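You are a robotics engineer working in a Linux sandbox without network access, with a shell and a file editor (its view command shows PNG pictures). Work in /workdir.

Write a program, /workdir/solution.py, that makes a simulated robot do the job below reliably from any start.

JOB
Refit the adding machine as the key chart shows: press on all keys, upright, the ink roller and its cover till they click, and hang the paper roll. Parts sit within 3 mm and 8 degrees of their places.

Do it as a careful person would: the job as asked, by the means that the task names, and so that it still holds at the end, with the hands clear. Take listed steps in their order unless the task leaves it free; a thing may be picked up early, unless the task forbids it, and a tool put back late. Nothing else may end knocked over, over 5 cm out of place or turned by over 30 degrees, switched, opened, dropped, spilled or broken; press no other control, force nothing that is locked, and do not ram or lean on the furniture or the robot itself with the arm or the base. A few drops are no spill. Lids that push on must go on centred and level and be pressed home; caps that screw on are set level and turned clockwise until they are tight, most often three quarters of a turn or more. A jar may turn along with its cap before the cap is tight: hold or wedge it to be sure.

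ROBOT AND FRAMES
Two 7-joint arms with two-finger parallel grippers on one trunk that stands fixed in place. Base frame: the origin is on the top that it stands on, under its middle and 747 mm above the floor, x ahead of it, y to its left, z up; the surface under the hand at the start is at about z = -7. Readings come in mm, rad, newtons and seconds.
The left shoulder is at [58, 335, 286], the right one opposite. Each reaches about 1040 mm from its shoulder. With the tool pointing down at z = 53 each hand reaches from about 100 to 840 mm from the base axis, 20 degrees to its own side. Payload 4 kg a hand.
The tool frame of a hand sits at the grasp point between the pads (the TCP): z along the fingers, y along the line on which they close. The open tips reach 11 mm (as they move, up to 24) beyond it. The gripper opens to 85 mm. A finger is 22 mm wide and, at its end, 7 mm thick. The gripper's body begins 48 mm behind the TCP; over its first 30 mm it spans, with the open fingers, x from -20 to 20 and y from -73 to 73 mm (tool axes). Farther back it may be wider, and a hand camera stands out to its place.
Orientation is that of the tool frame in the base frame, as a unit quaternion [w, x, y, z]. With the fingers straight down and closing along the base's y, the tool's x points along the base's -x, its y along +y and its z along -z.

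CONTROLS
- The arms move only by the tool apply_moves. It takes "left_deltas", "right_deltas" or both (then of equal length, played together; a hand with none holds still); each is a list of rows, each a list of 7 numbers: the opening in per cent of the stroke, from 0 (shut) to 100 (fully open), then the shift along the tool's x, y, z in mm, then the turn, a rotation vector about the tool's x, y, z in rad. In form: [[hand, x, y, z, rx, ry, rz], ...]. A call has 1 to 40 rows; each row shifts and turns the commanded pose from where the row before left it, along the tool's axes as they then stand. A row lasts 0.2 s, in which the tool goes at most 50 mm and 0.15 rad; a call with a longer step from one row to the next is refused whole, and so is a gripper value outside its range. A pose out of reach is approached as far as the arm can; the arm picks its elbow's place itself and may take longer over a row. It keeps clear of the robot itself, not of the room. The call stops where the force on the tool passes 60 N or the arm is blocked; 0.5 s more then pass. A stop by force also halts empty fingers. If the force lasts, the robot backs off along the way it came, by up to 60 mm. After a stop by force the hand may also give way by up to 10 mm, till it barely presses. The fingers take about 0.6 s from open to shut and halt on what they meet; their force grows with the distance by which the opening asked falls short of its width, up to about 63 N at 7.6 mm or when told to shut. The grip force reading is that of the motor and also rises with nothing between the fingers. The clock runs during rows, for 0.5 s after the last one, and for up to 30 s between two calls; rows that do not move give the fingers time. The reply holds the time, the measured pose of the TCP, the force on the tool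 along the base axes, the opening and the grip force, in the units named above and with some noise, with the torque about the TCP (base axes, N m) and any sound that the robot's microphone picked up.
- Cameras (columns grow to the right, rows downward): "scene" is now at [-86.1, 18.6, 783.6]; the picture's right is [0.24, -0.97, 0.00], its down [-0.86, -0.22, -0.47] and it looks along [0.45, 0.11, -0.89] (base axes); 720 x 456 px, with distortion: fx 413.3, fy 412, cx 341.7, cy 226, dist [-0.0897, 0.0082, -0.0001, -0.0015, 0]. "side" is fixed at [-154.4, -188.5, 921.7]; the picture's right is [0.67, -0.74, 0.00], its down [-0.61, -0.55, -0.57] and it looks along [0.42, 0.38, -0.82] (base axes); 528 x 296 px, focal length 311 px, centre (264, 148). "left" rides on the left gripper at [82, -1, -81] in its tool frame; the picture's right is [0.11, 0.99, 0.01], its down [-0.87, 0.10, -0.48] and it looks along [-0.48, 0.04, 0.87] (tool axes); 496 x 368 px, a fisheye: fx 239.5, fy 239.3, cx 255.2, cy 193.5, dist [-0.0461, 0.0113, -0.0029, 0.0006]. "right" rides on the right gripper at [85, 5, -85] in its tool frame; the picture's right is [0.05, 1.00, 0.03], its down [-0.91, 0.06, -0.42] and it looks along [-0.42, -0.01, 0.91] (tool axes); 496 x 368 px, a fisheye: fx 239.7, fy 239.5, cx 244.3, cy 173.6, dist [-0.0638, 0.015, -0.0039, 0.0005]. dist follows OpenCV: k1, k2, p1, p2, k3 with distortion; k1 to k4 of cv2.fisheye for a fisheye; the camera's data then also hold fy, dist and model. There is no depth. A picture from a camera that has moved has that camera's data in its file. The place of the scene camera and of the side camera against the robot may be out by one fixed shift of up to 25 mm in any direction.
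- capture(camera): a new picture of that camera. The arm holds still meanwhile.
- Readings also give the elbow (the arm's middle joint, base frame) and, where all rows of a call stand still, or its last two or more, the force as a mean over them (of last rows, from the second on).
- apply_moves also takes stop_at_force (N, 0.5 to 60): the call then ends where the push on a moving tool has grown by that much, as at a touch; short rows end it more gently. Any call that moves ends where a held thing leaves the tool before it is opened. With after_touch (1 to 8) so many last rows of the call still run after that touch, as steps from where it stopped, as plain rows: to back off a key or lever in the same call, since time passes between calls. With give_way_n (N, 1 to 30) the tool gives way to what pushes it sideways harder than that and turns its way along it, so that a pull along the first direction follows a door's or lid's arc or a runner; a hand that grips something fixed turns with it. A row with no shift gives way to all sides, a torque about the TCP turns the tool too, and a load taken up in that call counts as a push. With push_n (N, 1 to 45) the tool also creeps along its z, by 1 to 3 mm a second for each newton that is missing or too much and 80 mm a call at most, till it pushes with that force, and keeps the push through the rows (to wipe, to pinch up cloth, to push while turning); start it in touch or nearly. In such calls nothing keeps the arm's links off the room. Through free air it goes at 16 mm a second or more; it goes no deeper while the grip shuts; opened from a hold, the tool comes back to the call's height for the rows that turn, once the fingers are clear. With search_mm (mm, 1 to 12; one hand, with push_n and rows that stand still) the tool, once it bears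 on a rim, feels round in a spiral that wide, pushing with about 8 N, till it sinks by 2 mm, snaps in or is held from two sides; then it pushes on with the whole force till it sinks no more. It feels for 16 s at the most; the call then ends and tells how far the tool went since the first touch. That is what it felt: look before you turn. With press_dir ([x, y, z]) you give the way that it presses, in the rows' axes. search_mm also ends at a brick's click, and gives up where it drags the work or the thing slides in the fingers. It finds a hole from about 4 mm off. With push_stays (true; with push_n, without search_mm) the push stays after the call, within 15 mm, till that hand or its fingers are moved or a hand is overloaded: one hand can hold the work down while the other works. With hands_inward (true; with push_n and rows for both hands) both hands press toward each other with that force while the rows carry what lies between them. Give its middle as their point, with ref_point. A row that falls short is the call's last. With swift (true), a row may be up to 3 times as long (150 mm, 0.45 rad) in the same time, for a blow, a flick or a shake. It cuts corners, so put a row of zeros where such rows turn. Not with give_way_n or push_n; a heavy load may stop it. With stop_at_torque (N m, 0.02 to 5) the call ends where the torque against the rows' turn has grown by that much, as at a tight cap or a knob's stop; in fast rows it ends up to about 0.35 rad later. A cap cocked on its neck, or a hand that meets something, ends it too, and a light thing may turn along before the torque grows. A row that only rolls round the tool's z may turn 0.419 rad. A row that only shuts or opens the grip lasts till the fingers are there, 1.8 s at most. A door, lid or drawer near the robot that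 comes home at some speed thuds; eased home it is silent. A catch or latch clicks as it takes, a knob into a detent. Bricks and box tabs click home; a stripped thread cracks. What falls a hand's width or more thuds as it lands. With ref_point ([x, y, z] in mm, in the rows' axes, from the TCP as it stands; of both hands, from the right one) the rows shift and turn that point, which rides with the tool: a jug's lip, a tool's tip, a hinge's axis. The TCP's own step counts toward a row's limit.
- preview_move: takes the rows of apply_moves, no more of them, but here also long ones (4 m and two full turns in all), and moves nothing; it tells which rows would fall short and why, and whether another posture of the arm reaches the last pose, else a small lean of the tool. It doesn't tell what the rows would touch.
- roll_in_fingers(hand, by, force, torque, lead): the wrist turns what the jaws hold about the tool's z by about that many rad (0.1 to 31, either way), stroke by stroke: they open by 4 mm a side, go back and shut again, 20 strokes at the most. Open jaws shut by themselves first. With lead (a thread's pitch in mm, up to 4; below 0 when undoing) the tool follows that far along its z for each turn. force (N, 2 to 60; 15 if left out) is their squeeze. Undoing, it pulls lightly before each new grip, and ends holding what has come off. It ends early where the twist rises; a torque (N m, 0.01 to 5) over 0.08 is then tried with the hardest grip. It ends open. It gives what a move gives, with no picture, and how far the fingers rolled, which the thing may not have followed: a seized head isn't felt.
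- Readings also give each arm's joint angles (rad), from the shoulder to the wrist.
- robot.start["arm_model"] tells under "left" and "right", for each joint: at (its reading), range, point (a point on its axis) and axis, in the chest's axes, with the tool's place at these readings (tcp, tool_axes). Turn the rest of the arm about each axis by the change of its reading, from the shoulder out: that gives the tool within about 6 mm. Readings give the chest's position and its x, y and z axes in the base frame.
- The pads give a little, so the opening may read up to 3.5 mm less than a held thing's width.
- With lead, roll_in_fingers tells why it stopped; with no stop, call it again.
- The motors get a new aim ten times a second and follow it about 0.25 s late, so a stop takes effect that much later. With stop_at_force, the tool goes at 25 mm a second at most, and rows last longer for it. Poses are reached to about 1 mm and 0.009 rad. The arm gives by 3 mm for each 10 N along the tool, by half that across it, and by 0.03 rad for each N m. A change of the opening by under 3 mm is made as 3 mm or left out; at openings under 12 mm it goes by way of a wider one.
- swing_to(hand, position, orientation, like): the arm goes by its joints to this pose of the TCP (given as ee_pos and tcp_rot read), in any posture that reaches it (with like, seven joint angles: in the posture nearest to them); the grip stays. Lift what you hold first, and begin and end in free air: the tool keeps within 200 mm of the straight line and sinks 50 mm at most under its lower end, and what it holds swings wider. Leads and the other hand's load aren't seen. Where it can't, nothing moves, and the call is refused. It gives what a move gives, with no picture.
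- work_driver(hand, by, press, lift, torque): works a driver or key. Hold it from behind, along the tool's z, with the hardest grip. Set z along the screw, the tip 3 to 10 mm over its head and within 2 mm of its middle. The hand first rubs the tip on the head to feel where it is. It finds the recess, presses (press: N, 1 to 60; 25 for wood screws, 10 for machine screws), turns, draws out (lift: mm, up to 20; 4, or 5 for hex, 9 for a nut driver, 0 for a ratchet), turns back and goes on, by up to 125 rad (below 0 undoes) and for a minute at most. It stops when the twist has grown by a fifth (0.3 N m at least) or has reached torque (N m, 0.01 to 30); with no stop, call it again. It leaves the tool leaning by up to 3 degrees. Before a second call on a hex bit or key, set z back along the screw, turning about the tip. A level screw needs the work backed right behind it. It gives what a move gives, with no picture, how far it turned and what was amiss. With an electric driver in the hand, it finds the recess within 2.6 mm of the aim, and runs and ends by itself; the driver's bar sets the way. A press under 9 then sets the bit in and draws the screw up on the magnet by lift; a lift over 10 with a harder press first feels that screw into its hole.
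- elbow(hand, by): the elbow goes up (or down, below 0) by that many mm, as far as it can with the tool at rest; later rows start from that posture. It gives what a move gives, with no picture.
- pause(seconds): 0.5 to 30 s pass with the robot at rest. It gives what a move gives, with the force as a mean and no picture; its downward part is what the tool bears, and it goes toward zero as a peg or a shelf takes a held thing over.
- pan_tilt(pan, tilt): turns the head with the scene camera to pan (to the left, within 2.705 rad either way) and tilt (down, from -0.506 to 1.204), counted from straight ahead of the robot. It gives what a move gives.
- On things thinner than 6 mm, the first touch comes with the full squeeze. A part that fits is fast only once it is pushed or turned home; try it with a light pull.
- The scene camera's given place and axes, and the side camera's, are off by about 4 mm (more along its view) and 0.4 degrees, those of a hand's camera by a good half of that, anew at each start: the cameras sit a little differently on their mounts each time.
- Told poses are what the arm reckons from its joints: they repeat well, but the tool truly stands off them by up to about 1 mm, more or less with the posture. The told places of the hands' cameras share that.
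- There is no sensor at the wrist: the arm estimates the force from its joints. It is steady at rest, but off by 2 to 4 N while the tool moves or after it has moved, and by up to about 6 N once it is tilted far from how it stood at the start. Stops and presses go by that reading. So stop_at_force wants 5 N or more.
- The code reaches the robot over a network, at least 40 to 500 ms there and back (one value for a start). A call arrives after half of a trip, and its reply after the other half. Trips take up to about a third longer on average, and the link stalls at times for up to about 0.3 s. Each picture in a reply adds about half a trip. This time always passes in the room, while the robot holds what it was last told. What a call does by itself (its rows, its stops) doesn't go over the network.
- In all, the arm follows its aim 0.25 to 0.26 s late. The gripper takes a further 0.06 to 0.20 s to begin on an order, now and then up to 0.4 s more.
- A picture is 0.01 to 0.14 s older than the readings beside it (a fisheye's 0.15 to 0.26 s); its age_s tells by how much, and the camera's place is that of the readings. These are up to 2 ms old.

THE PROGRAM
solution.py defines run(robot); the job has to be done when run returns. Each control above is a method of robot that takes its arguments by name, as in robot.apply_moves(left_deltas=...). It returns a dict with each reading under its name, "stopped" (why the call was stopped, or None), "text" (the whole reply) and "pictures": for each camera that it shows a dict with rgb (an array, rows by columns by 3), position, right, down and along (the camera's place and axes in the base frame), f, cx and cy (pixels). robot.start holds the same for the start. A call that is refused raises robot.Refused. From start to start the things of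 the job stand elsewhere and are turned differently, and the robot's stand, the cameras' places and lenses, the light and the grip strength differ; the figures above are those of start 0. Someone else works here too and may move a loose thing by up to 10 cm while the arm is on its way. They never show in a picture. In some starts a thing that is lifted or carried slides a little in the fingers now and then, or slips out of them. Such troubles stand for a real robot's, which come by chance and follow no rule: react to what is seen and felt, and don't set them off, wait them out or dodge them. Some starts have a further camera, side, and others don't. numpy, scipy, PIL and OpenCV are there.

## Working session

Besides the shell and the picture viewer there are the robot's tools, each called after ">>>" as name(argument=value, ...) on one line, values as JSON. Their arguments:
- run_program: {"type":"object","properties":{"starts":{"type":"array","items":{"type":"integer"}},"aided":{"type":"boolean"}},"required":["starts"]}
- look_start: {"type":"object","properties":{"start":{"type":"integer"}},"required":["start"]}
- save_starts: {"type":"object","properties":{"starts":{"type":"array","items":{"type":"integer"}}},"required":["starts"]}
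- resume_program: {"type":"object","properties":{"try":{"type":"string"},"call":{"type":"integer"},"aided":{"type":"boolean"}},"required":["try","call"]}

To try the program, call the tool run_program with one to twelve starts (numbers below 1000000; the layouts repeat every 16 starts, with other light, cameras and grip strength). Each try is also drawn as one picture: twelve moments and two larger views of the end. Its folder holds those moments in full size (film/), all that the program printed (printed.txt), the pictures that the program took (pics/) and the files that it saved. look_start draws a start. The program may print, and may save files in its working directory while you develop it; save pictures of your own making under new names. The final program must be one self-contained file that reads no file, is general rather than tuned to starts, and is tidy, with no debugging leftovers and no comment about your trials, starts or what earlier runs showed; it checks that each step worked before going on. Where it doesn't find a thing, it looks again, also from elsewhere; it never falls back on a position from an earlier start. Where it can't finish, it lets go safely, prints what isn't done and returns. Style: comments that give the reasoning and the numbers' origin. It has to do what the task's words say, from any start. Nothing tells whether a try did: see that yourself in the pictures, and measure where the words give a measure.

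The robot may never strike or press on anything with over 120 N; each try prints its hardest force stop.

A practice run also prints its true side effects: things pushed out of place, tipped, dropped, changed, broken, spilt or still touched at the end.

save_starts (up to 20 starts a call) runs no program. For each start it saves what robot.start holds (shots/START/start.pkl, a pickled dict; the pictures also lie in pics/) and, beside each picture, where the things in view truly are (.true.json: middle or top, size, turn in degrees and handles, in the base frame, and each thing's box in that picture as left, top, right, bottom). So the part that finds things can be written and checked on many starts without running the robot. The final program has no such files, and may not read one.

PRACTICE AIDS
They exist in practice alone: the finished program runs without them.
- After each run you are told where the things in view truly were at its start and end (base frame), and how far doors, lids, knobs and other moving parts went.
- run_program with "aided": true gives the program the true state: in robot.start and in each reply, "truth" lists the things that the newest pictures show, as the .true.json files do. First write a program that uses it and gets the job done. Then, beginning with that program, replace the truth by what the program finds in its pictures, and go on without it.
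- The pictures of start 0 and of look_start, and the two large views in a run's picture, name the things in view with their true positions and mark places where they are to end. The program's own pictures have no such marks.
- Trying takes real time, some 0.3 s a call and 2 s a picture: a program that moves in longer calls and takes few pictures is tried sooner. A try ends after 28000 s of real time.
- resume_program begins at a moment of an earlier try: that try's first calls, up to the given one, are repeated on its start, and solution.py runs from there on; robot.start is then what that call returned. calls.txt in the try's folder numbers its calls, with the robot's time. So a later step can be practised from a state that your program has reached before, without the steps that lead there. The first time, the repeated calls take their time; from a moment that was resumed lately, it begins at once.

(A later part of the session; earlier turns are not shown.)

```bash
cd /workdir && cat src/h_desk.py src/i_hands.py
```

```text
# ----------------------------------------------------------------------------
# The desk, and how much room a hand has on it
# ----------------------------------------------------------------------------
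BOARD = 8.0     # the thickness of the two boards on which the parts are laid out


@functools.lru_cache(maxsize=None)
def hand_points(gap):
    """Points all over a hand, in its tool frame, and the distance that each should keep from things."""
    tool = np.eye(4)
    boxes = hand_boxes(tool, gap) + [spanning(tool, (-40, 40), (-42, 42), (-330, -78)),      # wrist
                                     spanning(tool, (40, 108), (-25, 25), (-125, -72))]      # camera
    points = []
    for box in boxes:
        counts = np.clip(np.ceil(box.half / 2), 2, 6).astype(int)
        lattice = np.array(list(itertools.product(*(np.linspace(-1, 1, count) for count in counts))))
        points.append(place(box.frame, lattice[np.abs(lattice).max(1) == 1] * box.half))
    points = np.vstack(points)
    return points, np.clip((tip_reach(gap) - points[:, 2] - 20) / 8, 0, 12)


class Desk:
    """What stands on the desk: the machine, the chart, the robot's own feet, and a map of everything else."""
    STEP, HEIGHT = 2.0, 12.0        # the map's cells, and its plane, which cuts through the keys
    UNSEEN, TAKEN, BARE = range(3)

    def __init__(self, machine, chart, arms):
        self.machine, self.chart = machine, chart
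        self.grid = plane_grid(pose([330, 50, 0]), 400, 800, self.STEP)     # all that the hands can reach
        self.cells = np.full(self.grid.shape[:2], self.UNSEEN, np.uint8)
        self.warmth = np.zeros(self.grid.shape[:2], np.float32)
        self.seen_from = np.full(self.grid.shape[:2], np.inf)
        base = np.eye(4)
        self.feet = [pose(arm.shoulder * [1, 1, 0]) for arm in arms]
        self.robot = [spanning(base, (-100, 75), (-55, 55), (-20, 110)),        # the head's mast and its foot
                      spanning(base, (-100, 50), (-35, 35), (0, 900))]
        for foot in self.feet:      # each arm's column, and the plate that it stands on
            self.robot += [Box(shifted(foot, 140 * Z), (92, 92, 420), 46), spanning(foot, (-50, 50), (-50, 50), (-20, 0))]
        self.walls = []

    @property
    def level(self):
        return self.machine.frame[2, 3]

    def solids(self):
        """The boxes of all that is known to stand in a hand's or a camera's way."""
        boxes = [self.machine.shape(name) for name in ("deck", "hump", "plinth", "forks")]
        boxes += [part.box(self.machine.frame @ seat) for part, seat in self.machine.fitted.items() if not part.glyph]
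        return boxes + [self.chart.shades()[0][0].grown(4), *self.robot]

    def index(self, points):
        offset = (np.asarray(points)[..., :2] - self.grid[0, 0, :2]) / self.STEP
        return np.array([-offset[..., 1], offset[..., 0]])

    def note(self, view, blockers=()):
        """Enters a view in the map, wherever it looks down about as steeply as the best view before it."""
        away = norm((self.grid - view.eye)[..., :2])
        cells = np.argwhere(away < np.minimum(self.seen_from + 30, 1.6 * (view.eye[2] - self.level)))
        window = tuple(slice(low, high + 1) for low, high in zip(cells.min(0), cells.max(0)))
        grid = self.grid[window] + Z * (self.level + self.HEIGHT)
        colours = view.sample(grid)
        wood = paints(view, colours)["wood"]
        new = np.zeros_like(wood)
        new[tuple((cells - cells.min(0)).T)] = True
        new &= wood | (colours[..., 0] < 245)       # overexposed wood looks white
        new[new] = visible(view, grid[new], [*self.solids(), *blockers])
        self.cells[window][new] = np.where(wood[new], self.BARE, self.TAKEN)
        self.warmth[window][new] = (hues(colours[new]) - view.tints[0])[:, 0]
        self.seen_from[window][new] = away[window][new]

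    def around(self, spot, radius):
        return norm((self.grid - spot)[..., :2]) < radius

    def on_fixtures(self, spots):
        """Which spots lie on the reams or the chart or beyond the desk: on anything larger than a part."""
        huge = self.distances(self.distances(self.cells == self.BARE) > 55) < 55 + 4
        return map_coordinates(huge, self.index(np.reshape(spots, (-1, 3))), order=0, mode="nearest")

    def find_walls(self):
        """Follows the desk's left and right edges. A wall may stand beyond either."""
        large = cv2.morphologyEx(np.uint8(self.cells == self.TAKEN), cv2.MORPH_OPEN, disc(21))
        edge = self.grid[(self.cells == self.BARE) & (cv2.dilate(large, disc(3)) > 0)]
        bare = self.grid[::5, ::5][self.cells[::5, ::5] == self.BARE]
        self.walls = []
        for side in (-1, 1):
            best = (60, None)       # an edge has to show for 120 mm
            for angle in (90 * side + np.arange(-20, 21)) * DEG:
                outward = turn(Z * angle)
                counts = np.convolve(np.histogram(edge @ outward[:, 0], np.arange(400, 900, 2))[0], np.ones(5), "same")
                distance = 401 + 2 * counts.argmax()
                if counts.max() > best[0] and np.mean(bare @ outward[:, 0] > distance + 10) < 0.003:
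                    best = (counts.max(), spanning(pose(rotation=outward), (distance, 2000), (-2000, 2000), (0, 2000)))
            self.walls += [best[1]] if best[1] else []

    def distances(self, mask):
        """How far each cell lies outside a mask, below 0 inside it."""
        mask = np.uint8(mask)
        return self.STEP * (cv2.distanceTransform(1 - mask, cv2.DIST_L2, 5) - cv2.distanceTransform(mask, cv2.DIST_L2, 5))

    def relief(self, spared=None, eye=None):
        """Heights and distance maps of the things on the map, leaving out what a box covered as seen from an eye.

        Small things are no higher than a key on a board (25 mm), large ones no higher than the roll (60 mm).
        """
        taken = cv2.morphologyEx(np.uint8(self.cells == self.TAKEN), cv2.MORPH_CLOSE, disc(3)) > 0
        if spared:
            points = self.grid[taken] + Z * (self.level + self.HEIGHT)
            taken[taken] = ~(spared.hides(eye, points) | spared.hides(spared.frame[:3, 3] + 2000 * Z, points))
        # The arms' plates and the machine are known better than the map shows them.
        for foot in self.feet:
            taken &= np.abs(self.grid - foot[:3, 3]).max(-1) > 54
        taken[taken] = self.machine.shape("deck").distance(self.grid[taken] + Z * (self.level + self.HEIGHT)) > 4
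        small = cv2.morphologyEx(np.uint8(taken), cv2.MORPH_OPEN, disc(3))
        large = cv2.morphologyEx(small, cv2.MORPH_OPEN, disc(21))
        large = cv2.dilate(large, disc(9)) & small      # gives the corners back
        return [(25, self.distances(small)), (60, self.distances(large))]

    def room(self, tool, gap, relief=(), boxes=()):
        """How far a hand stays from everything."""
        points, keep = hand_points(round(gap))
        points = place(tool, points)
        heights = points[:, 2] - self.level
        distances = [box.distance(points) for box in (*self.solids(), *self.walls, *boxes)]
        # The desk's height is known better than the map, and the fingertips feel their own way to it.
        distances.append(np.where(keep > 0, heights - BOARD + keep / 2, np.inf))
        for height, spread in relief:
            aside = map_coordinates(spread, self.index(points), order=1, mode="nearest")
            distances.append(np.maximum(aside, heights - height))
        return np.min(np.array(distances) - keep)

    def clearings(self):
        """Spots all over the desk, and how far round each there is nothing but even, bare wood."""
        warmth = cv2.medianBlur(self.warmth, 5)
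        edges = cv2.morphologyEx(warmth, cv2.MORPH_GRADIENT, disc(5)) > 0.09       # where a board ends
        things = cv2.morphologyEx(np.uint8((self.cells != self.BARE) | edges), cv2.MORPH_OPEN, disc(3))
        return self.grid[::8, ::8].reshape(-1, 3) + Z * self.level, self.distances(things)[::8, ::8].ravel()


# ----------------------------------------------------------------------------
# Ways to hold the parts
# ----------------------------------------------------------------------------
Handling = collections.namedtuple("Handling", "depth squeeze entry")
# depth: how far the fingertips go below the part's top. squeeze: how much narrower than the part the jaws
# are told to be. entry: how far above its seat the part first meets its stem, peg or fork.
# The gaps between keys are narrower than a finger. So a key is held only by its top 4.5 mm, which lets it
# onto its stem by 2.5 mm before the fingertips land on its neighbours.
KEY_HANDLING = Handling(4.5, 6.0, 7.4)
HANDLING = {"ink roller": Handling(9.0, 5.5, 8.0), "cover": Handling(14.0, 4.5, 24.0),
            "paper roll": Handling(32.0, 3.0, 15.0)}
WIDEST = 55.0       # wider than this, the open hand finds no room between other things
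LEANS = (0, -0.25, 0.25, -0.45, 0.45, -0.6, 0.6, -0.72, 0.72)       # about the closing line; above 0 the camera rises
# A part is turned over by gripping it at one of these leans and setting it down at the other, 90 degrees on.
# The camera needs more room above the desk than the back of the hand does.
TURNING_LEANS = (55 * DEG, -35 * DEG)

# A part that cannot be gripped square is taken by two corners, and set down elsewhere.
SKEWS = (-0.65, -0.45, -0.22, 0.22, 0.45, 0.65)

# tool: its pose in the part's frame. width: of the part. span: what the jaws have to clear, more if they are askew.
Hold = collections.namedtuple("Hold", "part tool width span lean")
Grasp = collections.namedtuple("Grasp", "cost hold tool opening")


def handling(part):
    return HANDLING.get(part.name, KEY_HANDLING)


def turns_left(part, frame):
    """How often a part that lies at a pose has to be turned by a quarter to stand upright."""
    up = np.abs(frame[2, :3]).argmax()
    if up == 2:
        return 0 if frame[2, 2] > 0 else 2
    return 1 if part.size[1 - up] < WIDEST else 2


def holds(part, frame=np.eye(4), leans=LEANS, skews=(0,)):
    """The ways to take a part that lies at a pose."""
    lying, size = uppermost(frame, part.size)
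    for quarter, skew in itertools.product(range(0, 4, 2 if isinstance(part, Roll) else 1), skews):
        length, width = size[quarter % 2], size[1 - quarter % 2]
        top = inverse(frame) @ lying @ pose(Z * size[2] / 2, turn(Z * (quarter * math.pi / 2 + skew)) @ FINGERS_DOWN)
        span = width * math.cos(skew) + min(length, 1.6 * FINGER_WIDTH) * abs(math.sin(skew))
        tips = {}
        for lean in leans:
            # A leaning pad holds with its low corner, so that goes 2 mm deeper, and toward the part's middle.
            sink = handling(part).depth + 2 * bool(lean) - FINGER_WIDTH / 2 * abs(math.sin(lean))
            tips[lean] = pose([6 * math.sin(lean), 0, sink], turn(Y * lean))
        for lean in TURNING_LEANS if turns_left(part, frame) else ():
            # A bite of 6 mm into a key's edge keeps the pads' corners 3 mm above the desk at both leans.
            bite = 6 + 0.7 * (size.min() - 15)
            tips[lean] = pose(-X * math.copysign(length / 2, lean), turn(Y * lean)) @ pose(Z * bite)
        if width < WIDEST:
            for lean, tip in tips.items():
                yield Hold(part, top @ tip @ pose(-Z * tip_reach(width)), width, span, lean)


def rest_for(hold):
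    """The turn with which a held part is best set on the desk: as nearly upright as the hand can lean."""
    corners = place(hold.tool, [[x, 0, tip_reach(hold.width)] for x in (-FINGER_WIDTH / 2, FINGER_WIDTH / 2)])

    def cost(way):
        tool = way @ hold.tool[:3, :3]
        lean = math.atan2(tool[2, 0], -tool[2, 2])
        fingers_first = np.min(corners @ way[2]) < 1.5 - abs(way[2] @ hold.part.size) / 2
        return fingers_first or abs(tool[2, 1]) > 0.1 or not -0.75 < lean < 1.0, turns_left(hold.part, way), abs(lean)
    return min(CUBE_TURNS, key=cost)


def is_direct(hold):
    """Whether a part is held straight from its top, as it has to be to go onto the machine."""
    return hold.tool[2, 2] < -0.99 and hold.span == hold.width


def clear_of(hold):
    """How far the hand has to draw back for the fingers to be off the part."""
    return max(handling(hold.part).depth, 0.6 * hold.part.size.min() * bool(hold.lean)) + 6


# ----------------------------------------------------------------------------
# Getting about and looking
# ----------------------------------------------------------------------------
CRUISE = 140.0      # the TCP's height over the desk at which a held key clears the forks by 15 mm
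ELBOW_RADIUS = 55.0
APPROACH = (0, 20, 45)      # distances from a grasp at which the way in is checked
ROLLS = np.arange(-2.8, 2.81, 0.4)


class Scout:
    """Moves the hands about, one at a time, and keeps track of where things are."""

    def __init__(self, robot):
        self.robot = robot
        self.left, self.right = self.arms = [Arm(robot, side) for side in ("left", "right")]
        self.arm = None         # the one at work; the other is parked
        self.load = None        # its hold on what it carries
        self.desk = self.machine = None
        self.layout, self.parts, self.sightings = {}, {}, []
        self.lifted = set()     # only these parts can have fallen on the machine

    def unwind(self, arm):
        """The first and third joints creep against each other as the arm works; a swing sets them back."""
        if abs(arm.joints[2]) > 0.6:
            bearing, *_, roll = arm.polar(arm.tool, arm.joints)
            aloft = arm.from_polar([bearing, 330, 380, 0, 0, np.clip(roll, -2.6, 2.6)])
            if self.desk:
                aloft = arm.from_polar([np.clip(bearing, -0.3, 0.3), 330, 300, 0, 0, np.clip(roll, -2.6, 2.6)])
                self.travel(aloft)
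            arm.unfold(aloft)

    def park(self, arm):
        side = np.sign(arm.shoulder[1])
        self.unwind(arm)
        arm.follow(arm.route(arm.from_polar([0.5 * side, 270, 330, 0, 0, -0.8 * side]), 330))

    def use(self, arm):
        if self.arm not in (arm, None):
            self.park(self.arm)
        self.arm = arm
        self.unwind(arm)

    def travel(self, goal, height=CRUISE, tolerance=4.0):
        """Takes the hand to a pose by way of a height over the desk, or higher if something is in the way."""
        arm, desk = self.arm, self.desk
        if arm.posture(goal) is None:
            raise Setback(f"a pose is out of the {arm.side} arm's reach")
        gap = max(arm.gap, arm.opening)
        least = min(6, desk.room(arm.tool, gap) - 1, desk.room(goal, gap) - 1)
        routes = []
        for rise in (0, 60, 140, 220):
            route = arm.route(goal, desk.level + height + rise)
            routes.append((min(desk.room(tool, gap) for tool in route), route))
            if routes[-1][0] >= least:
                break
        arm.follow(max(routes, key=lambda option: option[0])[1])
        arm.reach(goal, tolerance)

    def room(self, arm, tool, gap, relief=(), boxes=(), approach=(0,)):
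        """How far an arm stays from everything at a pose and on the way in; -99 if that is out of reach."""
        postures = [arm.posture(tool @ pose(-back * Z)) for back in approach]
        if any(angles is None for angles in postures):
            return -99
        elbow = [wall.distance(arm.elbow_at(postures[0])) - ELBOW_RADIUS for wall in self.desk.walls]
        return min(elbow + [self.desk.room(tool @ pose(-back * Z), gap, relief, boxes) for back in approach])

    def is_cramped(self, tool):
        """Whether the hand comes so near an arm's foot or the mast that the robot may refuse the pose."""
        points = place(tool, [[0, 0, 0], [85, 0, -85]])
        return any(norm((points - post)[:, :2]).min() < 200 for post in (self.left.shoulder, self.right.shoulder, -50 * X))

    def allowed(self, poses):
        return not self.is_cramped(poses[-1]) or self.arm.can_follow(
            self.arm.route(poses[0], self.desk.level + CRUISE) + poses[1:])

    def carried(self, view):
        """The boxes that cover what the hand holds in a view."""
        if not self.load:
            return []
        part, frame = self.load.part, view.tool @ inverse(self.load.tool)
        return [Box(frame, np.ptp(part.corners(np.eye(4)), axis=0) + 5)]

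    def look_at(self, spot, distance, ahead=0.0, roll=None, apart=(), flank=None):
        """A view of a spot from a distance above it. With ahead, the spot lies that far toward the fingers.

        The view is from another direction than those of the views named under apart. Given the normal
        of a flank, the hand dips its camera to face that.
        """
        arm, desk = self.arm, self.desk
        if not self.load:
            arm.opening = STROKE
        roll = arm.sense * arm.joints[6] if roll is None else roll
        outward, options = turn(Z * heading(spot - arm.shoulder)), []
        dipped = FINGERS_DOWN if flank is None else FINGERS_DOWN @ turn(-0.5 * Y)
        for angle, lean, extra in itertools.product([roll, *ROLLS], np.arange(-0.3, 0.75, 0.15), (0, 25, 50, 90)):
            axes = outward @ turn(Y * lean) @ turn(Z * angle) @ dipped
            tool = pose(spot - axes @ (arm.mount[:3, 3] * [1, 0, 1] + [-ahead, 0, distance + extra]), axes)
            sight = unit(place(tool, arm.mount[:3, 3]) - spot)
            if (sight[2] > 0.5 and (flank is None or sight @ flank > 0.65)
                    and all(norm(sight - unit(view.eye - spot)) > 0.28 for view in apart)):
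                options.append((0.3 * abs(angle - roll) + 4 * abs(lean) + extra / 50, tool))
        for _, tool in sorted(options, key=lambda option: option[0]):
            # The fingertips stay above everything that lies about, wherever that may have been moved.
            high = place(tool, hand_points(round(arm.opening))[0])[:, 2].min() > max(desk.level + 62, spot[2] + 30)
            if high and self.room(arm, tool, arm.opening) > 8 and self.allowed([tool]):
                self.travel(tool, 0 if norm((arm.tool[:3, 3] - spot)[:2]) < 120 else CRUISE, 25)
                return arm.look()
        raise Setback(f"the {arm.side} hand finds no place to look from")

    # --- The machine ---

    def overview(self):
        """Finds the machine and reads the chart with the head's camera."""
        for pan, tilt in ((0.15, 1.05), (0.35, 0.95), (-0.1, 0.95), (0.15, 0.8)):
            self.robot.pan_tilt(pan=pan, tilt=tilt)
            self.robot.pause(seconds=0.5)
            view = View(self.robot.capture(camera="scene")["pictures"]["scene"])
            score, machine = spot(Machine(), view, X * 330, 300, np.arange(0, 360, 5) * DEG, (0.95, 1.03), 4.0)
            chart = Chart.find(view)
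            self.layout, legible = chart.read(view)
            log("overview", score, legible, machine.frame[:3, 3])  #DEV
            if score > 0.33 and legible > 0.75:
                self.machine, self.desk = machine, Desk(machine, chart, self.arms)
                return
        raise Setback("the machine and its chart were not found")

    def calibrate(self):
        """Measures the machine and the working hand's camera."""
        arm, machine = self.arm, self.machine
        side, before = np.sign(arm.shoulder[1]), machine.frame[:3, 3]
        finger_views = []
        for roll in (0.3 * side, -0.6 * side):      # there the fingers show against wood
            self.travel(arm.from_polar([-0.15 * side, 330, 170, 0, 0, roll]))
            finger_views.append(arm.look())
        # Two heights at one roll give the scale; the other rolls tell how the camera is turned.
        views = []
        for distance, roll in ((330, -2.4), (160, -2.4), (200, -0.8), (200, 0.8)):
            views.append(self.look_at(place(machine.frame, [0, -20, STEM_TOP]), distance, 55, roll * side))
            if len(views) == 1:
                machine.frame = machine.seek(views[0], 130, 30 * DEG, [machine.scale]).frame
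        measured = copy.copy(machine)
        arm.mount = calibrate(measured, views, finger_views)
        machine.frame, machine.scale = measured.frame, measured.scale
        arm.tints = machine.tints(views)
        log("calibrated", arm.side, machine.frame[:3, 3], heading(machine.frame[:3, 0]) / DEG, machine.scale * 267, arm.mount[:3, 3] - arm.told_mount[:3, 3], *arm.tints, calibrate.debug)  #DEV
        # The head's camera is off by one shift of up to 25 mm, for the chart as for the machine.
        if not self.parts and norm(machine.frame[:3, 3] - before) < 35:
            self.desk.chart.frame = shifted(self.desk.chart.frame, machine.frame[:3, 3] - before)
        self.parts = self.parts or catalogue(machine.scale)
        for view in (*finger_views, *views[1:]):
            view.tints = arm.tints
            self.desk.note(view)

    def follow_machine(self, view):
        """Corrects the machine's pose by a view. Tells whether it was seen where it was expected."""
        before = self.machine.frame
        support = self.machine.track(view, self.carried(view))
        log("  track", support, self.machine.frame[:3, 3] - before[:3, 3], gap_between(before, self.machine.frame)[1] / DEG)  #DEV
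        if support < 0.33:
            self.machine.frame = before
        return support >= 0.33

    def find_machine(self):
        """Finds the machine again after it has been moved: from high up, then from near."""
        machine, before = self.machine, self.machine.frame
        for roll in (None, -1.6, 1.6):
            for distance, span, play in ((330, 130, 30 * DEG), (230, 12, 2.5 * DEG)):
                view = self.look_at(place(machine.frame, [0, 0, STEM_TOP]), distance, 15, roll)
                machine.frame = machine.seek(view, span, play, [machine.scale], self.carried(view)).frame
            if self.follow_machine(view):
                log("machine moved", machine.frame[:3, 3] - before[:3, 3], gap_between(before, machine.frame)[1] / DEG)  #DEV
                return
            machine.frame = before
        raise Setback("the machine was not found again")

    # --- The parts ---

    def loose_parts(self):
        return [part for part in self.parts.values() if part not in self.machine.fitted]

    def scan(self, view, middle, radius):
        """Enters a view in the map, and returns the loose parts that it shows round a point."""
        desk, machine, parts = self.desk, self.machine, self.loose_parts()
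        desk.note(view)
        middle = np.array([*middle[:2], desk.level])
        blockers = [*desk.solids(), *machine.part_boxes()]
        found = (spot_parts(view, parts, middle + Z * BOARD / 2, radius, blockers)
                 + spot_strays(view, parts, middle + Z * desk.HEIGHT, radius, blockers))
        found = [seen for seen, astray in zip(found, desk.on_fixtures([seen.spot for seen in found]))
                 if not astray or seen.score > 0.85]
        # What has fallen on the machine shows among its own pale parts, or hides a fitted key's legend.
        top = machine.box(0, 17, 46, (170, 244, 0.1))
        fallen = [part for part in parts if part in self.lifted]
        if fallen and top.distance(middle) < radius + 46:
            pale = [part.box(machine.frame @ seat).grown(1.5) for part, seat in machine.fitted.items()
                    if not part.glyph or likeness(part, machine.frame @ seat, view) > 0.6]
            found += [seen for seen in spot_strays(view, fallen, middle + Z * 46 * machine.scale, radius, pale)
                      if top.distance(seen.spot) < 1]
        return distinct(found)

    def search(self, spot, roll=None, radius=190):
        """Looks round a spot. Returns the sightings that are new."""
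        view = self.look_at(np.array([*spot[:2], self.desk.level]), 260, 65, roll)
        found = self.scan(view, spot, radius)
        new = [seen for seen in found if all(norm(seen.spot - old.spot) > 12 or paint_of(old.part) != paint_of(seen.part)
                                             for old in self.sightings)]
        self.sightings = distinct(self.sightings + found)
        return new

    def survey(self, turned=0.0):
        """Looks over the working arm's half of the desk, in two rings round its foot."""
        arm = self.arm
        side = np.sign(arm.shoulder[1])
        for bearing, radius in ((-1.0, 300), (-0.45, 370), (0.05, 380), (0.4, 390), (0.7, 220), (1.2, 110), (-0.4, 140)):
            try:
                self.search(arm.shoulder + radius * turn(Z * side * bearing)[:, 0], -side * (2.4 - turned))
            except Setback as setback:
                say(f"One look was left out: {setback}.")
            self.desk.find_walls()
        log("survey", [(s.part.name, round(float(s.score), 2), *s.spot.round().astype(int).tolist()) for s in self.sightings])  #DEV

    def inspect(self, sighting, least):
        """Measures what lies at a sighting from close by. Returns the result and the eye of the top view."""
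        desk, machine, paint = self.desk, self.machine, paint_of(sighting.part)
        distance = max(desk.level + 160 - sighting.spot[2], 135)
        top = self.look_at(sighting.spot, distance, 8 + 0.3 * sighting.part.size.max())
        near = [seen for seen in self.scan(top, sighting.spot, 25) if paint_of(seen.part) == paint]
        if not near:
            raise Missing(f"the {sighting.part.name} is not where it was seen")
        seen = max(near, key=lambda other: other.score - norm(other.spot - sighting.spot) / 50)
        alike = [part for part in self.loose_parts() if paint_of(part) == paint]
        on_machine = machine.shape("deck").distance(seen.spot - 25 * Z) < 8 and seen.spot[2] > desk.level + 35
        groups = [[box for box in boxes if box.distance(seen.spot) < 45]
                  for boxes in (machine.stems(), machine.part_boxes(), [machine.shape("display")])]
        gauge = Gauge([top], desk.solids(), [group for group in groups if group and on_machine])
        found = None
        if seen.part.glyph and (seen.score > 0.6 or on_machine):
            gauge.views.append(self.look_at(seen.spot, distance, 85, apart=[top]))
            if paint_share(gauge.views[1], seen.part, seen.spot) < 0.1:
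                raise Missing(f"the {seen.part.name} has been moved")
            found = gauge.upright_key(seen, [key for key in alike if kind(key) == kind(seen.part)])
        if not found or found.score < Sighting.SURE:
            gauge.views = [top]
            found = self.inspect_all_round(gauge, Sighting(0, seen.part, pose(seen.spot, sighting.frame[:3, :3])), alike)
        if found.part.glyph and found.frame[2, 2] > 0.7 and found.score >= least:
            found = self.inspect_legend(gauge, found, [key for key in alike if kind(key) == kind(found.part)])
        mark(top, "seen", found.part, found.frame, len(gauge.views))  #DEV
        log("seen", found.part.name, seen.score, found.score, found.spot - Z * desk.level, heading(found.frame[:3, 0]) / DEG, "tilt", math.acos(np.clip(found.frame[2, 2], -1, 1)) / DEG)  #DEV
        if found.score < least:
            raise Missing(f"the {seen.part.name} did not show clearly")
        return found, top.eye

    def inspect_legend(self, gauge, key, keys):
        """Adds views from above till it is clear which key this is, and which way round."""
        for roll in (2.0, 0.0, -2.0, None):
            key, lead = gauge.likeliest(key, keys)
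            log("  lead", key.part.name, lead, heading(key.frame[:3, 0]) / DEG) if lead < 0.1 else 0  #DEV
            if lead > 0.06 or roll is None:     # one view leads by about 0.1, give or take 0.03
                return key
            with contextlib.suppress(Setback):
                gauge.views.append(self.look_at(key.spot, 135, 10, roll))

    def inspect_all_round(self, gauge, seen, alike):
        """Measures a part that shows no legend, and finds the face on which it lies."""
        for roll in np.array([2.4, 0.8, -0.8, -2.4]) * np.copysign(1, self.arm.sense * self.arm.joints[6]):
            with contextlib.suppress(Setback):      # a side from which it cannot be seen is left out
                gauge.views.append(self.look_at(seen.spot, 150, 125, roll, gauge.views))
        outline = gauge.outline(seen, alike)
        if isinstance(outline.part, Roll):
            return gauge.confirmed(outline)
        ways = gauge.ways(outline, alike, seen.frame)
        log("  ways", [(round(float(w.score), 2), w.part.name, *w.frame[:3, 2].round(1).tolist()) for w in ways[:8:2]])  #DEV
        rival = next(way for way in ways if way.frame[:3, 2] @ ways[0].frame[:3, 2] < 0.5)
        lying = [way.frame[:3, 2] for way in (ways[0], rival) if abs(way.frame[2, 2]) < 0.7]
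        if lying and rival.score > ways[0].score - 1:
            for flank in (lying[0], -lying[0]):
                with contextlib.suppress(Setback):
                    gauge.views.append(self.look_at(outline.spot, 130, 70, flank=flank))
            ways = gauge.ways(gauge.fits([outline], 3, (1, 0))[0], alike, seen.frame)
            log("  ways", len(gauge.views), [(round(float(w.score), 2), w.part.name, *w.frame[:3, 2].round(1).tolist()) for w in ways[:8:2]])  #DEV
        return gauge.confirmed(ways[0])
```

```bash
cd /workdir && cat src/f_parts.py
```

```text
# ----------------------------------------------------------------------------
# The parts and their legends
# ----------------------------------------------------------------------------
# Pen strokes traced from close pictures of the caps, in mm from a cap's middle: lines (x, y, x, y) and
# arcs (x, y, radius x, radius y, from, to in degrees). The signs stand above the middle, and the
# 8 has the smaller loop on top, which tells which way up those keys go.
STROKES = {
    "0": [(0, 0, 2.9, 5.1, 0, 360)],
    "1": [(-2.6, 3.8, 0.1, 5.1), (0.4, 5.1, 0.4, -4.6), (-2.7, -4.9, 3.2, -4.9)],
    "2": [(-0.1, 2.9, 2.8, 2.3, -20, 165), (2.2, 1.1, -2.7, -3.4), (-3.3, -4.9, 3, -4.9)],
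    "3": [(-0.2, 2.9, 2.8, 2.2, -55, 165), (-0.2, -2.4, 3, 2.5, -165, 95)],
    "4": [(1.9, 5.1, 1.9, -5.2), (0.9, 5, -3.3, -0.9), (-3.8, -2.6, 3.6, -2.6)],
    "5": [(2.3, 5.1, -2.2, 5.1), (-2.6, 5, -2.9, 0.3), (-0.3, -2, 3.2, 3, -150, 135)],
    "6": [(0, -0.7, 2.4, 2.4, 0, 360), (0.1, 2, 2.6, 3.3, 50, 210), (-3.3, -6, 3.3, -6)],
    "7": [(-3.1, 5, 3, 5), (2.5, 3.5, 0.2, -0.4), (-0.3, -1.5, -1.2, -5.2)],
    "8": [(0, 2.8, 2.7, 2.5, 0, 360), (0, -2.4, 3, 2.7, 0, 360)],
    "9": [(-0.2, 2.7, 2.4, 2.4, 0, 360), (-0.3, -0.1, 2.7, 3.2, -130, 30), (-3.3, -6, 3.3, -6)],
    "point": [(0, 0, 0.6, 0.8, 0, 360)],
    "plus": [(-3.3, 0.7, 3.3, 0.7), (0, 4.1, 0, -2.7)],
    "minus": [(-3.3, 2.3, 3.3, 2.3)],
    "times": [(-2.9, 3.6, 2.9, -2.2), (2.9, 3.6, -2.9, -2.2)],
    "divide": [(-3.3, 0.7, 3.3, 0.7), (0, 3.6, 0, 4.1), (0, -2.2, 0, -2.7)],
    "equals": [(-3.3, 3.3, 3.3, 3.3), (-3.3, -1.1, 3.3, -1.1)],
    "clear": [(0.2, 0.2, 4.6, 5.1, 35, 325)],
}
CELLS_SPANNED = {"0": (2, 1), "plus": (1, 2), "equals": (1, 2)}
# Where each paint lies from white among the hues (see hues): direction and its play in degrees, and the
# least and most distance. The boards have orange's direction, but stay within 0.8 of white.
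PAINTS = {"white": (0, 180, 0, 0.1), "grey": (198, 50, 0.06, 0.32), "blue": (203, 22, 0.33, 3),
          "red": (47, 13, 0.4, 3), "orange": (24, 9, 0.88, 3), "purple": (138, 25, 0.2, 3)}
PAINT_OF = {"plus": "blue", "minus": "blue", "times": "blue", "divide": "blue", "clear": "red",
            "equals": "orange", "ink roller": "purple", "cover": "grey", "paper roll": "paper"}


class Mark:
    """A legend or the dark mouth of a socket, drawn at ten pixels a mm. The sign is 1 for pale ink.

    It is matched within an ellipse that stays on its face, and counts in full from some contrast on.
    """

    def __init__(self, scale, sign, window, contrast):
        self.scale, self.sign, self.window, self.contrast = scale, sign, np.array(window), contrast
        self.drawing, self.blurred = np.zeros((241, 241), np.float32), {}

    @classmethod
    def legend(cls, name, scale):
        mark = cls(scale, 1 if PAINT_OF.get(name) in ("blue", "red") else -1, (8.3, 8.3), 0.05)
        pen = (152, 122) if name in "689" else (166, 134)       # its half axes, in sixteenths of a pixel
        for x, y, a, b, *span in STROKES[name]:
            if span:
                angles = np.linspace(*span, 90) * DEG
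                path = np.column_stack([x + a * np.cos(angles), y + b * np.sin(angles)])
            else:
                path = np.linspace((x, y), (a, b), 40)
            for spot in np.round(path * [160, -160] + 16 * 120).astype(int).tolist():
                cv2.ellipse(mark.drawing, spot, pen, 0, 0, 360, 1.0, -1, shift=4)
        return mark

    @classmethod
    def mouth(cls, width, height, window, scale):
        mark = cls(scale, -1, window, 0.13)
        mark.drawing[np.all(np.abs(plane_grid(np.eye(4), 241, 241, 0.2)) < [width, height, 1], -1)] = 1
        return mark

    def ink(self, spots, blur):
        """How much of the mark lies at some spots of its face, seen with a blur."""
        blur = max(0.1, round(blur / self.scale, 1))
        if blur not in self.blurred:
            self.blurred[blur] = cv2.GaussianBlur(self.drawing, (0, 0), 10 * blur)
        x, y = np.moveaxis(10 * spots / self.scale, -1, 0)
        return map_coordinates(self.blurred[blur], [120 - y, 120 + x], order=1)


def catalogue(scale):
    """All parts by name. Their sizes at scale 1 are triangulated, and gauged between the jaws."""
    parts, socket = [], Mark.mouth(7.5, 7.5, (7.5, 7.5), scale)
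    for name in STROKES:
        size = 19.0 + PITCH * (np.array(CELLS_SPANNED.get(name, (1, 1))) - 1)
        parts.append(Block(name, scale * np.array([*size, 15.0]), 1.5, socket, Mark.legend(name, scale)))
    parts += [Block("ink roller", scale * np.array([29.8, 17.8, 16.2]), 3.0, Mark.mouth(14, 8, (11.5, 4), scale)),
              Block("cover", scale * np.array([84.3, 48.4, 28.7]), 1.2), Roll(scale)]
    return {part.name: part for part in parts}


def paint_of(part):
    return PAINT_OF.get(part.name, "white")


def kind(part):
    """Parts of one kind differ in nothing but their legends."""
    return paint_of(part), *part.size


def hues(rgb):
    """Warmth (red over blue) and redness (red over green) as logs. Shade leaves both unchanged."""
    logs = np.log(np.maximum(rgb, 0) + 4)
    return logs[..., :1] - logs[..., :0:-1]


def paints(view, picture):
    """For each paint, and for bare wood, where a picture taken from a view shows it."""
    white, wood = view.tints
    tones = hues(cv2.GaussianBlur(picture, (0, 0), 0.8)) - white
    bearing, distance = np.arctan2(tones[..., 1], tones[..., 0]), norm(tones)
    shown = {paint: (np.abs(wrap(bearing - direction * DEG)) <= play * DEG) & (least <= distance) & (distance < most)
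             for paint, (direction, play, least, most) in PAINTS.items()}
    shown["wood"] = (tones[..., 0] > wood) & (tones[..., 1] < 0.6 * tones[..., 0] + 0.07) & ~shown["orange"]
    shown["white"] &= ~shown["wood"]
    shown["grey"] |= shown["white"]
    shown["paper"], shown["greenish"] = shown["white"], tones[..., 1] < -0.035
    return shown


def lit_paints(view, picture):
    """The same for top faces alone. That sets white and grey parts off from the darker machine and robot."""
    shown = paints(view, picture)
    light = picture.mean(-1) / np.median([*view.rgb[paints(view, view.rgb)["wood"]][::50].mean(-1), view.rgb.mean()])
    shown["paper"] &= light > 0.98      # against the wood, the machine shows at most 0.9 and white parts over 1.1
    shown["white"] = shown["paper"] & ~shown["greenish"]        # the display can be as bright as a key
    shown["grey"] &= light > 0.72
    return shown


def read_marks(view, face, marks, reach, angles, shading=0):
    """Matches marks of one scale within a reach of a frame's origin, in its x-y plane.

    Light that changes with height as a polynomial of the degree given by shading is ignored.
    Returns (correlation, index of the mark, pose) for each mark and angle, the best first.
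    """
    eye = np.linalg.solve(face, [*view.eye, 1])[:3]
    pixel = norm(eye) / view.focal[0]
    smear = np.array([-1.2, 0, 1.2])[:, None, None] * pixel * eye[:2] / eye[2]     # of a pixel on a slanting face
    step = 0.6 * marks[0].scale
    slack = round(reach / step)
    side = 2 * int(marks[0].window.max() / 0.6) + 1
    spots = plane_grid(np.eye(4), side, side, step)[..., :2]
    inside = norm(spots / marks[0].window) < marks[0].scale
    picture = view.sample(plane_grid(face, side + 2 * slack, side + 2 * slack, step)).mean(-1)
    windows = sliding_window_view(picture, inside.shape)[..., inside].reshape(-1, inside.sum())
    trends = np.linalg.qr((spots[inside] @ face[2, :2])[:, None] ** np.arange(shading + 1))[0]

    def evened(rows):
        return rows - rows @ trends @ trends.T

    # Wood grain can look like a mark too, but only faintly so.
    contrast = evened(windows).std(1) / (windows.mean(1) + 1)
    windows = unit(evened(windows)) * np.minimum(1, contrast / marks[0].contrast)[:, None]
    shifts = plane_grid(np.eye(4), 2 * slack + 1, 2 * slack + 1, step).reshape(-1, 3)
    turned = np.array([(spots[inside] + smear) @ turn(Z * angle)[:2, :2] for angle in angles])
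    matches = []
    for index, mark in enumerate(marks):
        scores = mark.sign * unit(evened(mark.ink(turned, pixel).sum(1))) @ windows.T
        matches += [(row.max(), index, face @ pose(shifts[row.argmax()], turn(Z * angle)))
                    for row, angle in zip(scores, angles)]
    return sorted(matches, key=lambda match: -match[0])


def read_legend(view, frame, keys, reach, angles=np.arange(36) * 10 * DEG):
    """Sightings of some keys of one kind near a pose, by their legends, the best first."""
    top = keys[0].top
    return [Sighting(score, keys[index], face @ inverse(top))
            for score, index, face in read_marks(view, frame @ top, [key.glyph for key in keys], reach, angles)]


class Sighting:
    """A place where a part seems to lie. From a score of SURE on, it is no mere patch of the part's paint."""
    SURE = 0.8

    def __init__(self, score, part, frame):
        self.score, self.part, self.frame = score, part, frame

    @property
    def spot(self):
        return self.frame[:3, 3]


def footprints(mask, known, size, step):
    """Finds rectangles of a size in a mask. Returns (fit from 0 to 1, row, column, angle) for each."""
    side = 2 * int((norm(size) / 2 + 12) / step) + 1
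    spots = plane_grid(np.eye(4), side, side, step)[..., :2]
    angles = np.arange(0, 180 if size[0] != size[1] else 90, 15) * DEG
    scores = []
    for angle in angles:
        outside = (np.abs(spots @ turn(Z * angle)[:2, :2]) - size / 2).max(-1)
        # The ring keeps 5 mm off, as a part's flanks show too.
        inner, ring = (np.float32(zone / zone.sum()) for zone in (outside < -1, (outside > 5) & (outside < 11)))
        scores.append(cv2.filter2D(np.float32(mask), -1, inner) ** 2
                      - cv2.filter2D(np.float32(mask + 0.5 * ~known), -1, ring))
    best = cv2.GaussianBlur(np.max(scores, 0), (0, 0), 0.7)
    peaks = np.argwhere((best == cv2.dilate(best, np.ones((13, 13), np.uint8))) & (best > 0.45))
    return [(best[r, c], r, c, angles[np.argmax([score[r, c] for score in scores])]) for r, c in peaks]


def spot_parts(view, parts, middle, radius, blockers=()):
    """Looks for upright parts by their paint, size and legend round a point of the surface that they lie on."""
    found = []
    for (paint, *size), group in itertools.groupby(sorted(parts, key=kind), kind):
        group, step = list(group), min(size[:2]) / 12
        side = 2 * int((radius + max(size)) / step)
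        grid = plane_grid(pose(middle + Z * 0.7 * size[2]), side, side, step)
        known = visible(view, grid, blockers)
        mask = np.uint8(known & paints(view, view.sample(grid))[paint])
        if group[0].glyph:
            mask = cv2.morphologyEx(mask, cv2.MORPH_CLOSE, np.ones((5, 5), np.uint8))     # fills the legend
        for fit, row, column, angle in footprints(mask, known, np.array(size[:2]), step):
            spot = grid[row, column] - Z * 0.2 * size[2]
            if norm((spot - middle)[:2]) > radius:
                continue
            if group[0].glyph is None:
                found.append(Sighting(fit, group[0], pose(spot, turn(Z * angle))))
                continue
            angles = np.arange(36) * 10 * DEG
            if size[0] != size[1]:
                angles = angles[np.abs(np.sin(angles - angle)) < 0.5]
            read = read_legend(view, pose(spot), group, 7, angles)[0]
            if read.score > 0.62:
                found.append(Sighting(0.7 * read.score + 0.3 * fit, read.part, read.frame))
    return distinct(found)


def spot_strays(view, parts, middle, radius, blockers=()):
    """Looks for patches of the parts' paints, of a size that they could show however they lie, in a level plane."""
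    step, found = 1.5, []
    side = 2 * int((radius + 60) / step)
    grid = plane_grid(pose(middle), side, side, step)
    known, shown = visible(view, grid, blockers), lit_paints(view, view.sample(grid))
    for part in {kind(part): part for part in parts}.values():
        short, medium, long = np.sort(part.size) / step
        mask = cv2.morphologyEx(np.uint8(known & shown[paint_of(part)]), cv2.MORPH_CLOSE, disc(7))
        _, _, stats, centres = cv2.connectedComponentsWithStats(cv2.morphologyEx(mask, cv2.MORPH_OPEN, disc(7)))
        for area, (column, row) in zip(stats[1:, cv2.CC_STAT_AREA], centres[1:].round().astype(int)):
            if 0.4 * short * medium < area < 3.5 * medium * long and norm(grid[row, column] - middle) < radius:
                found.append(Sighting(0.5 - 0.1 * abs(math.log(area / medium / long)), part, pose(grid[row, column])))
    return found


def disc(cells):
    return cv2.getStructuringElement(cv2.MORPH_ELLIPSE, (cells, cells))


def distinct(sightings):
    """The best sighting of each place, the best of all first."""
    kept = []
    for sighting in sorted(sightings, key=lambda s: -s.score):
        if all(np.any(np.abs(place(inverse(other.frame), sighting.spot))[:2] > other.part.size[:2] / 2 + 4)
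               for other in kept):
            kept.append(sighting)
    return kept


def paint_share(view, part, spot):
    """How much of a small disc round a point shows a part's paint. The socket's mouth is left out."""
    facing = pose(spot, turn(swing_between(Z, unit(view.eye - spot))))
    grid = plane_grid(facing, 12, 12, part.size.min() / 12)
    ring = np.abs(norm(grid - spot) / part.size.min() - 0.4) < 0.12
    seen = ring & visible(view, grid)
    return np.sum(paints(view, view.sample(grid))[paint_of(part)] & seen) / max(seen.sum(), 20)


def likeness(part, frame, view):
    """How well a view bears out that a part lies upright at a pose, from 0 to 1."""
    share = paint_share(view, part, frame[:3, 3])
    return min(read_legend(view, frame, [part], 1.2, [0])[0].score, 5 * share) if part.glyph else share


class Gauge:
    """Close views of one part, from which it is measured. The first looks straight down on it."""

    def __init__(self, views, blockers=(), backdrop=()):
        self.views, self.blockers, self.backdrop = views, blockers, backdrop

    def fits(self, guesses, margin, blurs, spreads=(5, 5, 8, 0.3, 0.3, 0.2), rounds=6, fineness=50):
        """Fits some guesses to the same pixels. Returns them with the best first."""
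        corners = np.vstack([guess.part.corners(guess.frame) for guess in guesses])
        patches = [Patch(view, corners, margin, self.blockers, self.backdrop, fineness) for view in self.views]
        patches = [patch for patch in patches if patch.share > 0.5]
        if len(patches) < 2:
            raise Setback(f"the {guesses[0].part.name} was not seen from two sides")
        fits = [(guess.part, *fit_part(guess.part, patches, guess.frame, spreads, blurs, rounds)) for guess in guesses]
        return sorted((Sighting(-rest, part, frame) for part, frame, rest in fits), key=lambda fit: -fit.score)

    def polished(self, guess):
        """The last, sharp fit. A part either lies flat or leans on something, at the least a board's 8 mm."""
        part, frame = guess.part, guess.frame
        lying, size = uppermost(frame, part.size)
        tilt = swing_between(lying[:3, 2], Z)
        turns = np.full(3, 0.2)
        if isinstance(part, Roll):
            frame = pose(frame[:3, 3], turn(Z * heading(frame[:3, 0])) @ turn(-Y * math.asin(frame[2, 0])))
            turns[0] = 0
        elif norm(tilt) < 0.7 * 8 / norm(size[:2]) and not self.backdrop:
            frame = nudged(frame, [0, 0, 0, *tilt])
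            turns *= np.abs(frame[2, :3]).round()
        return self.fits([Sighting(0, part, frame)], 3.5, (0.5, 0), [5, 5, 8, *turns])[0]

    def readings(self, *where):
        """The distinct keys and turns that a legend could be, as the first view shows it."""
        matches, taken = read_legend(self.views[0], *where), []
        for match in matches:
            if match.score > matches[0].score - 0.12 and all(
                    match.part is not other.part or gap_between(match.frame, other.frame)[1] > 25 * DEG
                    for other in taken):
                taken.append(match)
        return taken[:6]

    def upright_key(self, sighting, keys):
        """Which of some keys of one kind lies legend up at a sighting, and how."""
        key = self.polished(self.fits(self.readings(sighting.frame, keys, 5), 6, (2.2, 1, 0))[0])
        key = self.polished(self.likeliest(key, keys)[0])
        key.score = min(likeness(key.part, key.frame, view) for view in self.views)
        if read_marks(self.views[0], key.frame @ key.part.top, [key.part.socket], 0.6, [0])[0][0] > key.score:
            key.score = 0.0
        return key

    def likeliest(self, key, keys):
        """Which key fills a measured outline, and which way round. Returns it with its lead over the next best.

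        The cross on the times key is only 0.7 mm off centre. So each view is fitted alone: then no error in
        a camera's place can shift the legend against the outline. Steep views count most.
        """
        guesses = self.readings(key.frame, keys, 1.2, np.arange(4) * 90 * DEG)
        rests = np.zeros(len(guesses))
        for view in self.views:
            patch = Patch(view, key.part.corners(key.frame), 3, self.blockers, self.backdrop)
            weight = max(0, unit(view.eye - key.spot) @ key.frame[:3, 2]) ** 4
            for index, guess in enumerate(guesses if patch.share > 0.5 else ()):
                guess.frame = pose(key.spot, guess.frame[:3, :3])
                rests[index] += weight * fit_part(guess.part, [patch], guess.frame, (5, 5, 0, 0, 0, 0.2), (0,), 5)[1]
        best = guesses[rests.argmin()]
        return Sighting(key.score, best.part, best.frame), np.sort([*rests, np.inf])[1] - rests.min()

    def locate(self, sighting):
        """The middle of the lump of space near a sighting that shows the part's paint in all views."""
        part, step = sighting.part, sighting.part.size.min() / 7
        reach = np.arange(-30, 31) * step
        space = sighting.spot + np.stack(np.meshgrid(reach, reach, reach), -1)
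        points, misses = space.reshape(len(reach), -1, 3), 0
        for view in self.views:
            pixels = view.project(points).astype(np.float32)
            shown = cv2.morphologyEx(np.uint8(paints(view, view.rgb)[paint_of(part)]), cv2.MORPH_CLOSE, disc(5))
            shown = cv2.remap(shown, pixels[..., 0], pixels[..., 1], cv2.INTER_NEAREST)
            misses = misses + np.where(visible(view, points, self.blockers), 1 - shown, 0.6)
        solid = 0.3 ** misses * lit_paints(self.views[0], self.views[0].sample(points))[paint_of(part)]
        for box in itertools.chain(*self.backdrop):
            solid *= box.distance(points) > 2
        solid = gaussian_filter(solid.reshape(space.shape[:3]), 2)
        peak = np.argmax(solid / (1 + (norm((space - sighting.spot)[..., :2]) / part.size.max()) ** 2))
        lumps, _ = label(solid >= 0.5 * solid.flat[peak])
        return space[(lumps == lumps.flat[peak]) & (norm(space - space.reshape(-1, 3)[peak]) < part.size.max())].mean(0)

    def outline(self, sighting, parts):
        """Which kind of some parts of one paint lies at a sighting, and how. The views go all round it."""
        size, finalists = sighting.part.size.min(), []
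        spreads, tilts = [size / 2] * 3 + [0.3] * 3, np.array([0 * X, X, -X, Y, -Y]) * 9 / size
        for part in {kind(part): part for part in parts}.values():
            middle = self.locate(Sighting(0, part, sighting.frame))
            sides = [np.eye(4)]
            if not isinstance(part, Roll):
                sides += [pose(rotation=turn(side * math.pi)) for side in (X, X / 2, Y / 2)]
                sides.append(shifted(sides[-1], -Z * np.ptp(part.size) / 2))    # of a tall part, only the top may show
            guesses = [Sighting(0, part, pose(middle, turn(Z * angle) @ turn(tilt)) @ side)
                       for angle, tilt, side in itertools.product(np.arange(8) * math.pi / 8, tilts, sides)]
            guesses = self.fits(guesses, 0.2 * size, (0.15 * size,), [0] * 6, rounds=1, fineness=14)[:12]
            finalists += self.fits(guesses, 0.4 * size, (0.15 * size, 0.07 * size), spreads, 4, fineness=22)[:4]
        return self.fits(finalists, 0.25 * size, (0.06 * size, 0), spreads, 4)[0]

    def ways(self, outline, parts, expected):
        """The ways that some parts could fill an outline, scored by the marks on their faces, the best first.

        Where no mark shows, the part lies as expected. That counts for more if it was set on its side.
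        """
        size, trust = outline.part.size, 0.4 if abs(expected[2, 2]) < 0.5 else 0.02
        alike = [part for part in parts if kind(part) == kind(outline.part)]
        ways = [self.marked(alike, outline.frame @ pose(rotation=way)) for way in CUBE_TURNS
                if np.abs(np.abs(size @ way) - size).max() < 4.5]
        for way in ways:
            way.score += trust * way.frame[:3, 2] @ expected[:3, 2]
        return sorted(ways, key=lambda way: -way.score)

    def confirmed(self, guess):
        """The last fit, scored by how well its paint and its edges show. A neighbour may hide it in some views."""
        found = self.polished(self.fits([guess], 6, (2.2, 1, 0))[0] if guess.part.glyph else guess)
        views = [view for view in self.views if visible(view, found.spot[None], self.blockers)[0]] or self.views
        edges = np.median([contour_match(view, found.part, found.frame, [found.frame]) for view in views])
        lying, size = uppermost(found.frame, found.part.size)
        lit = place(lying, Z * (size[2] - 0.7 * size.min()) / 2)        # shaded flanks take on the desk's hue
        paint = np.median([paint_share(view, found.part, lit) for view in views])
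        found.score = min(1.0, 2 * edges, 1.6 * paint)
        log("  confirmed", edges, paint)  #DEV
        return found

    def marked(self, alike, frame):
        """Scores a pose by how well legend and socket show on the faces where it puts them."""
        part, score = alike[0], 0.0
        for plane, marks in ((part.underside, [part.socket]), (part.top, [key.glyph for key in alike if key.glyph])):
            face = frame @ plane
            steepness = {view: unit(view.eye - face[:3, 3]) @ face[:3, 2] for view in self.views}
            views = [view for view in self.views
                     if steepness[view] > 0.25 and visible(view, face[None, :3, 3], self.blockers)[0]]
            if views and not part.socket:
                # The cover is a shell. Its top is even to within 5 % in some view; its inside is not in any.
                greys = [view.sample(plane_grid(face, 18, 10, part.size[0] / 19)).mean(-1) for view in views]
                score += plane[2, 2] * (1 - 10 * min(grey.std() / grey.mean() for grey in greys))
            elif views and marks:
                shading = 2 if face[2, 2] < 0.7 else 0
                match, index, _ = read_marks(max(views, key=steepness.get), face, marks, 1.2, [0], shading)[0]
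                # Mere shading on a blank face correlates by up to 0.6, which is where this turns negative.
                part, score = alike[index], score - math.log(1 - max(match, 0) ** 2) - 0.5
        return Sighting(score, part, frame)
```

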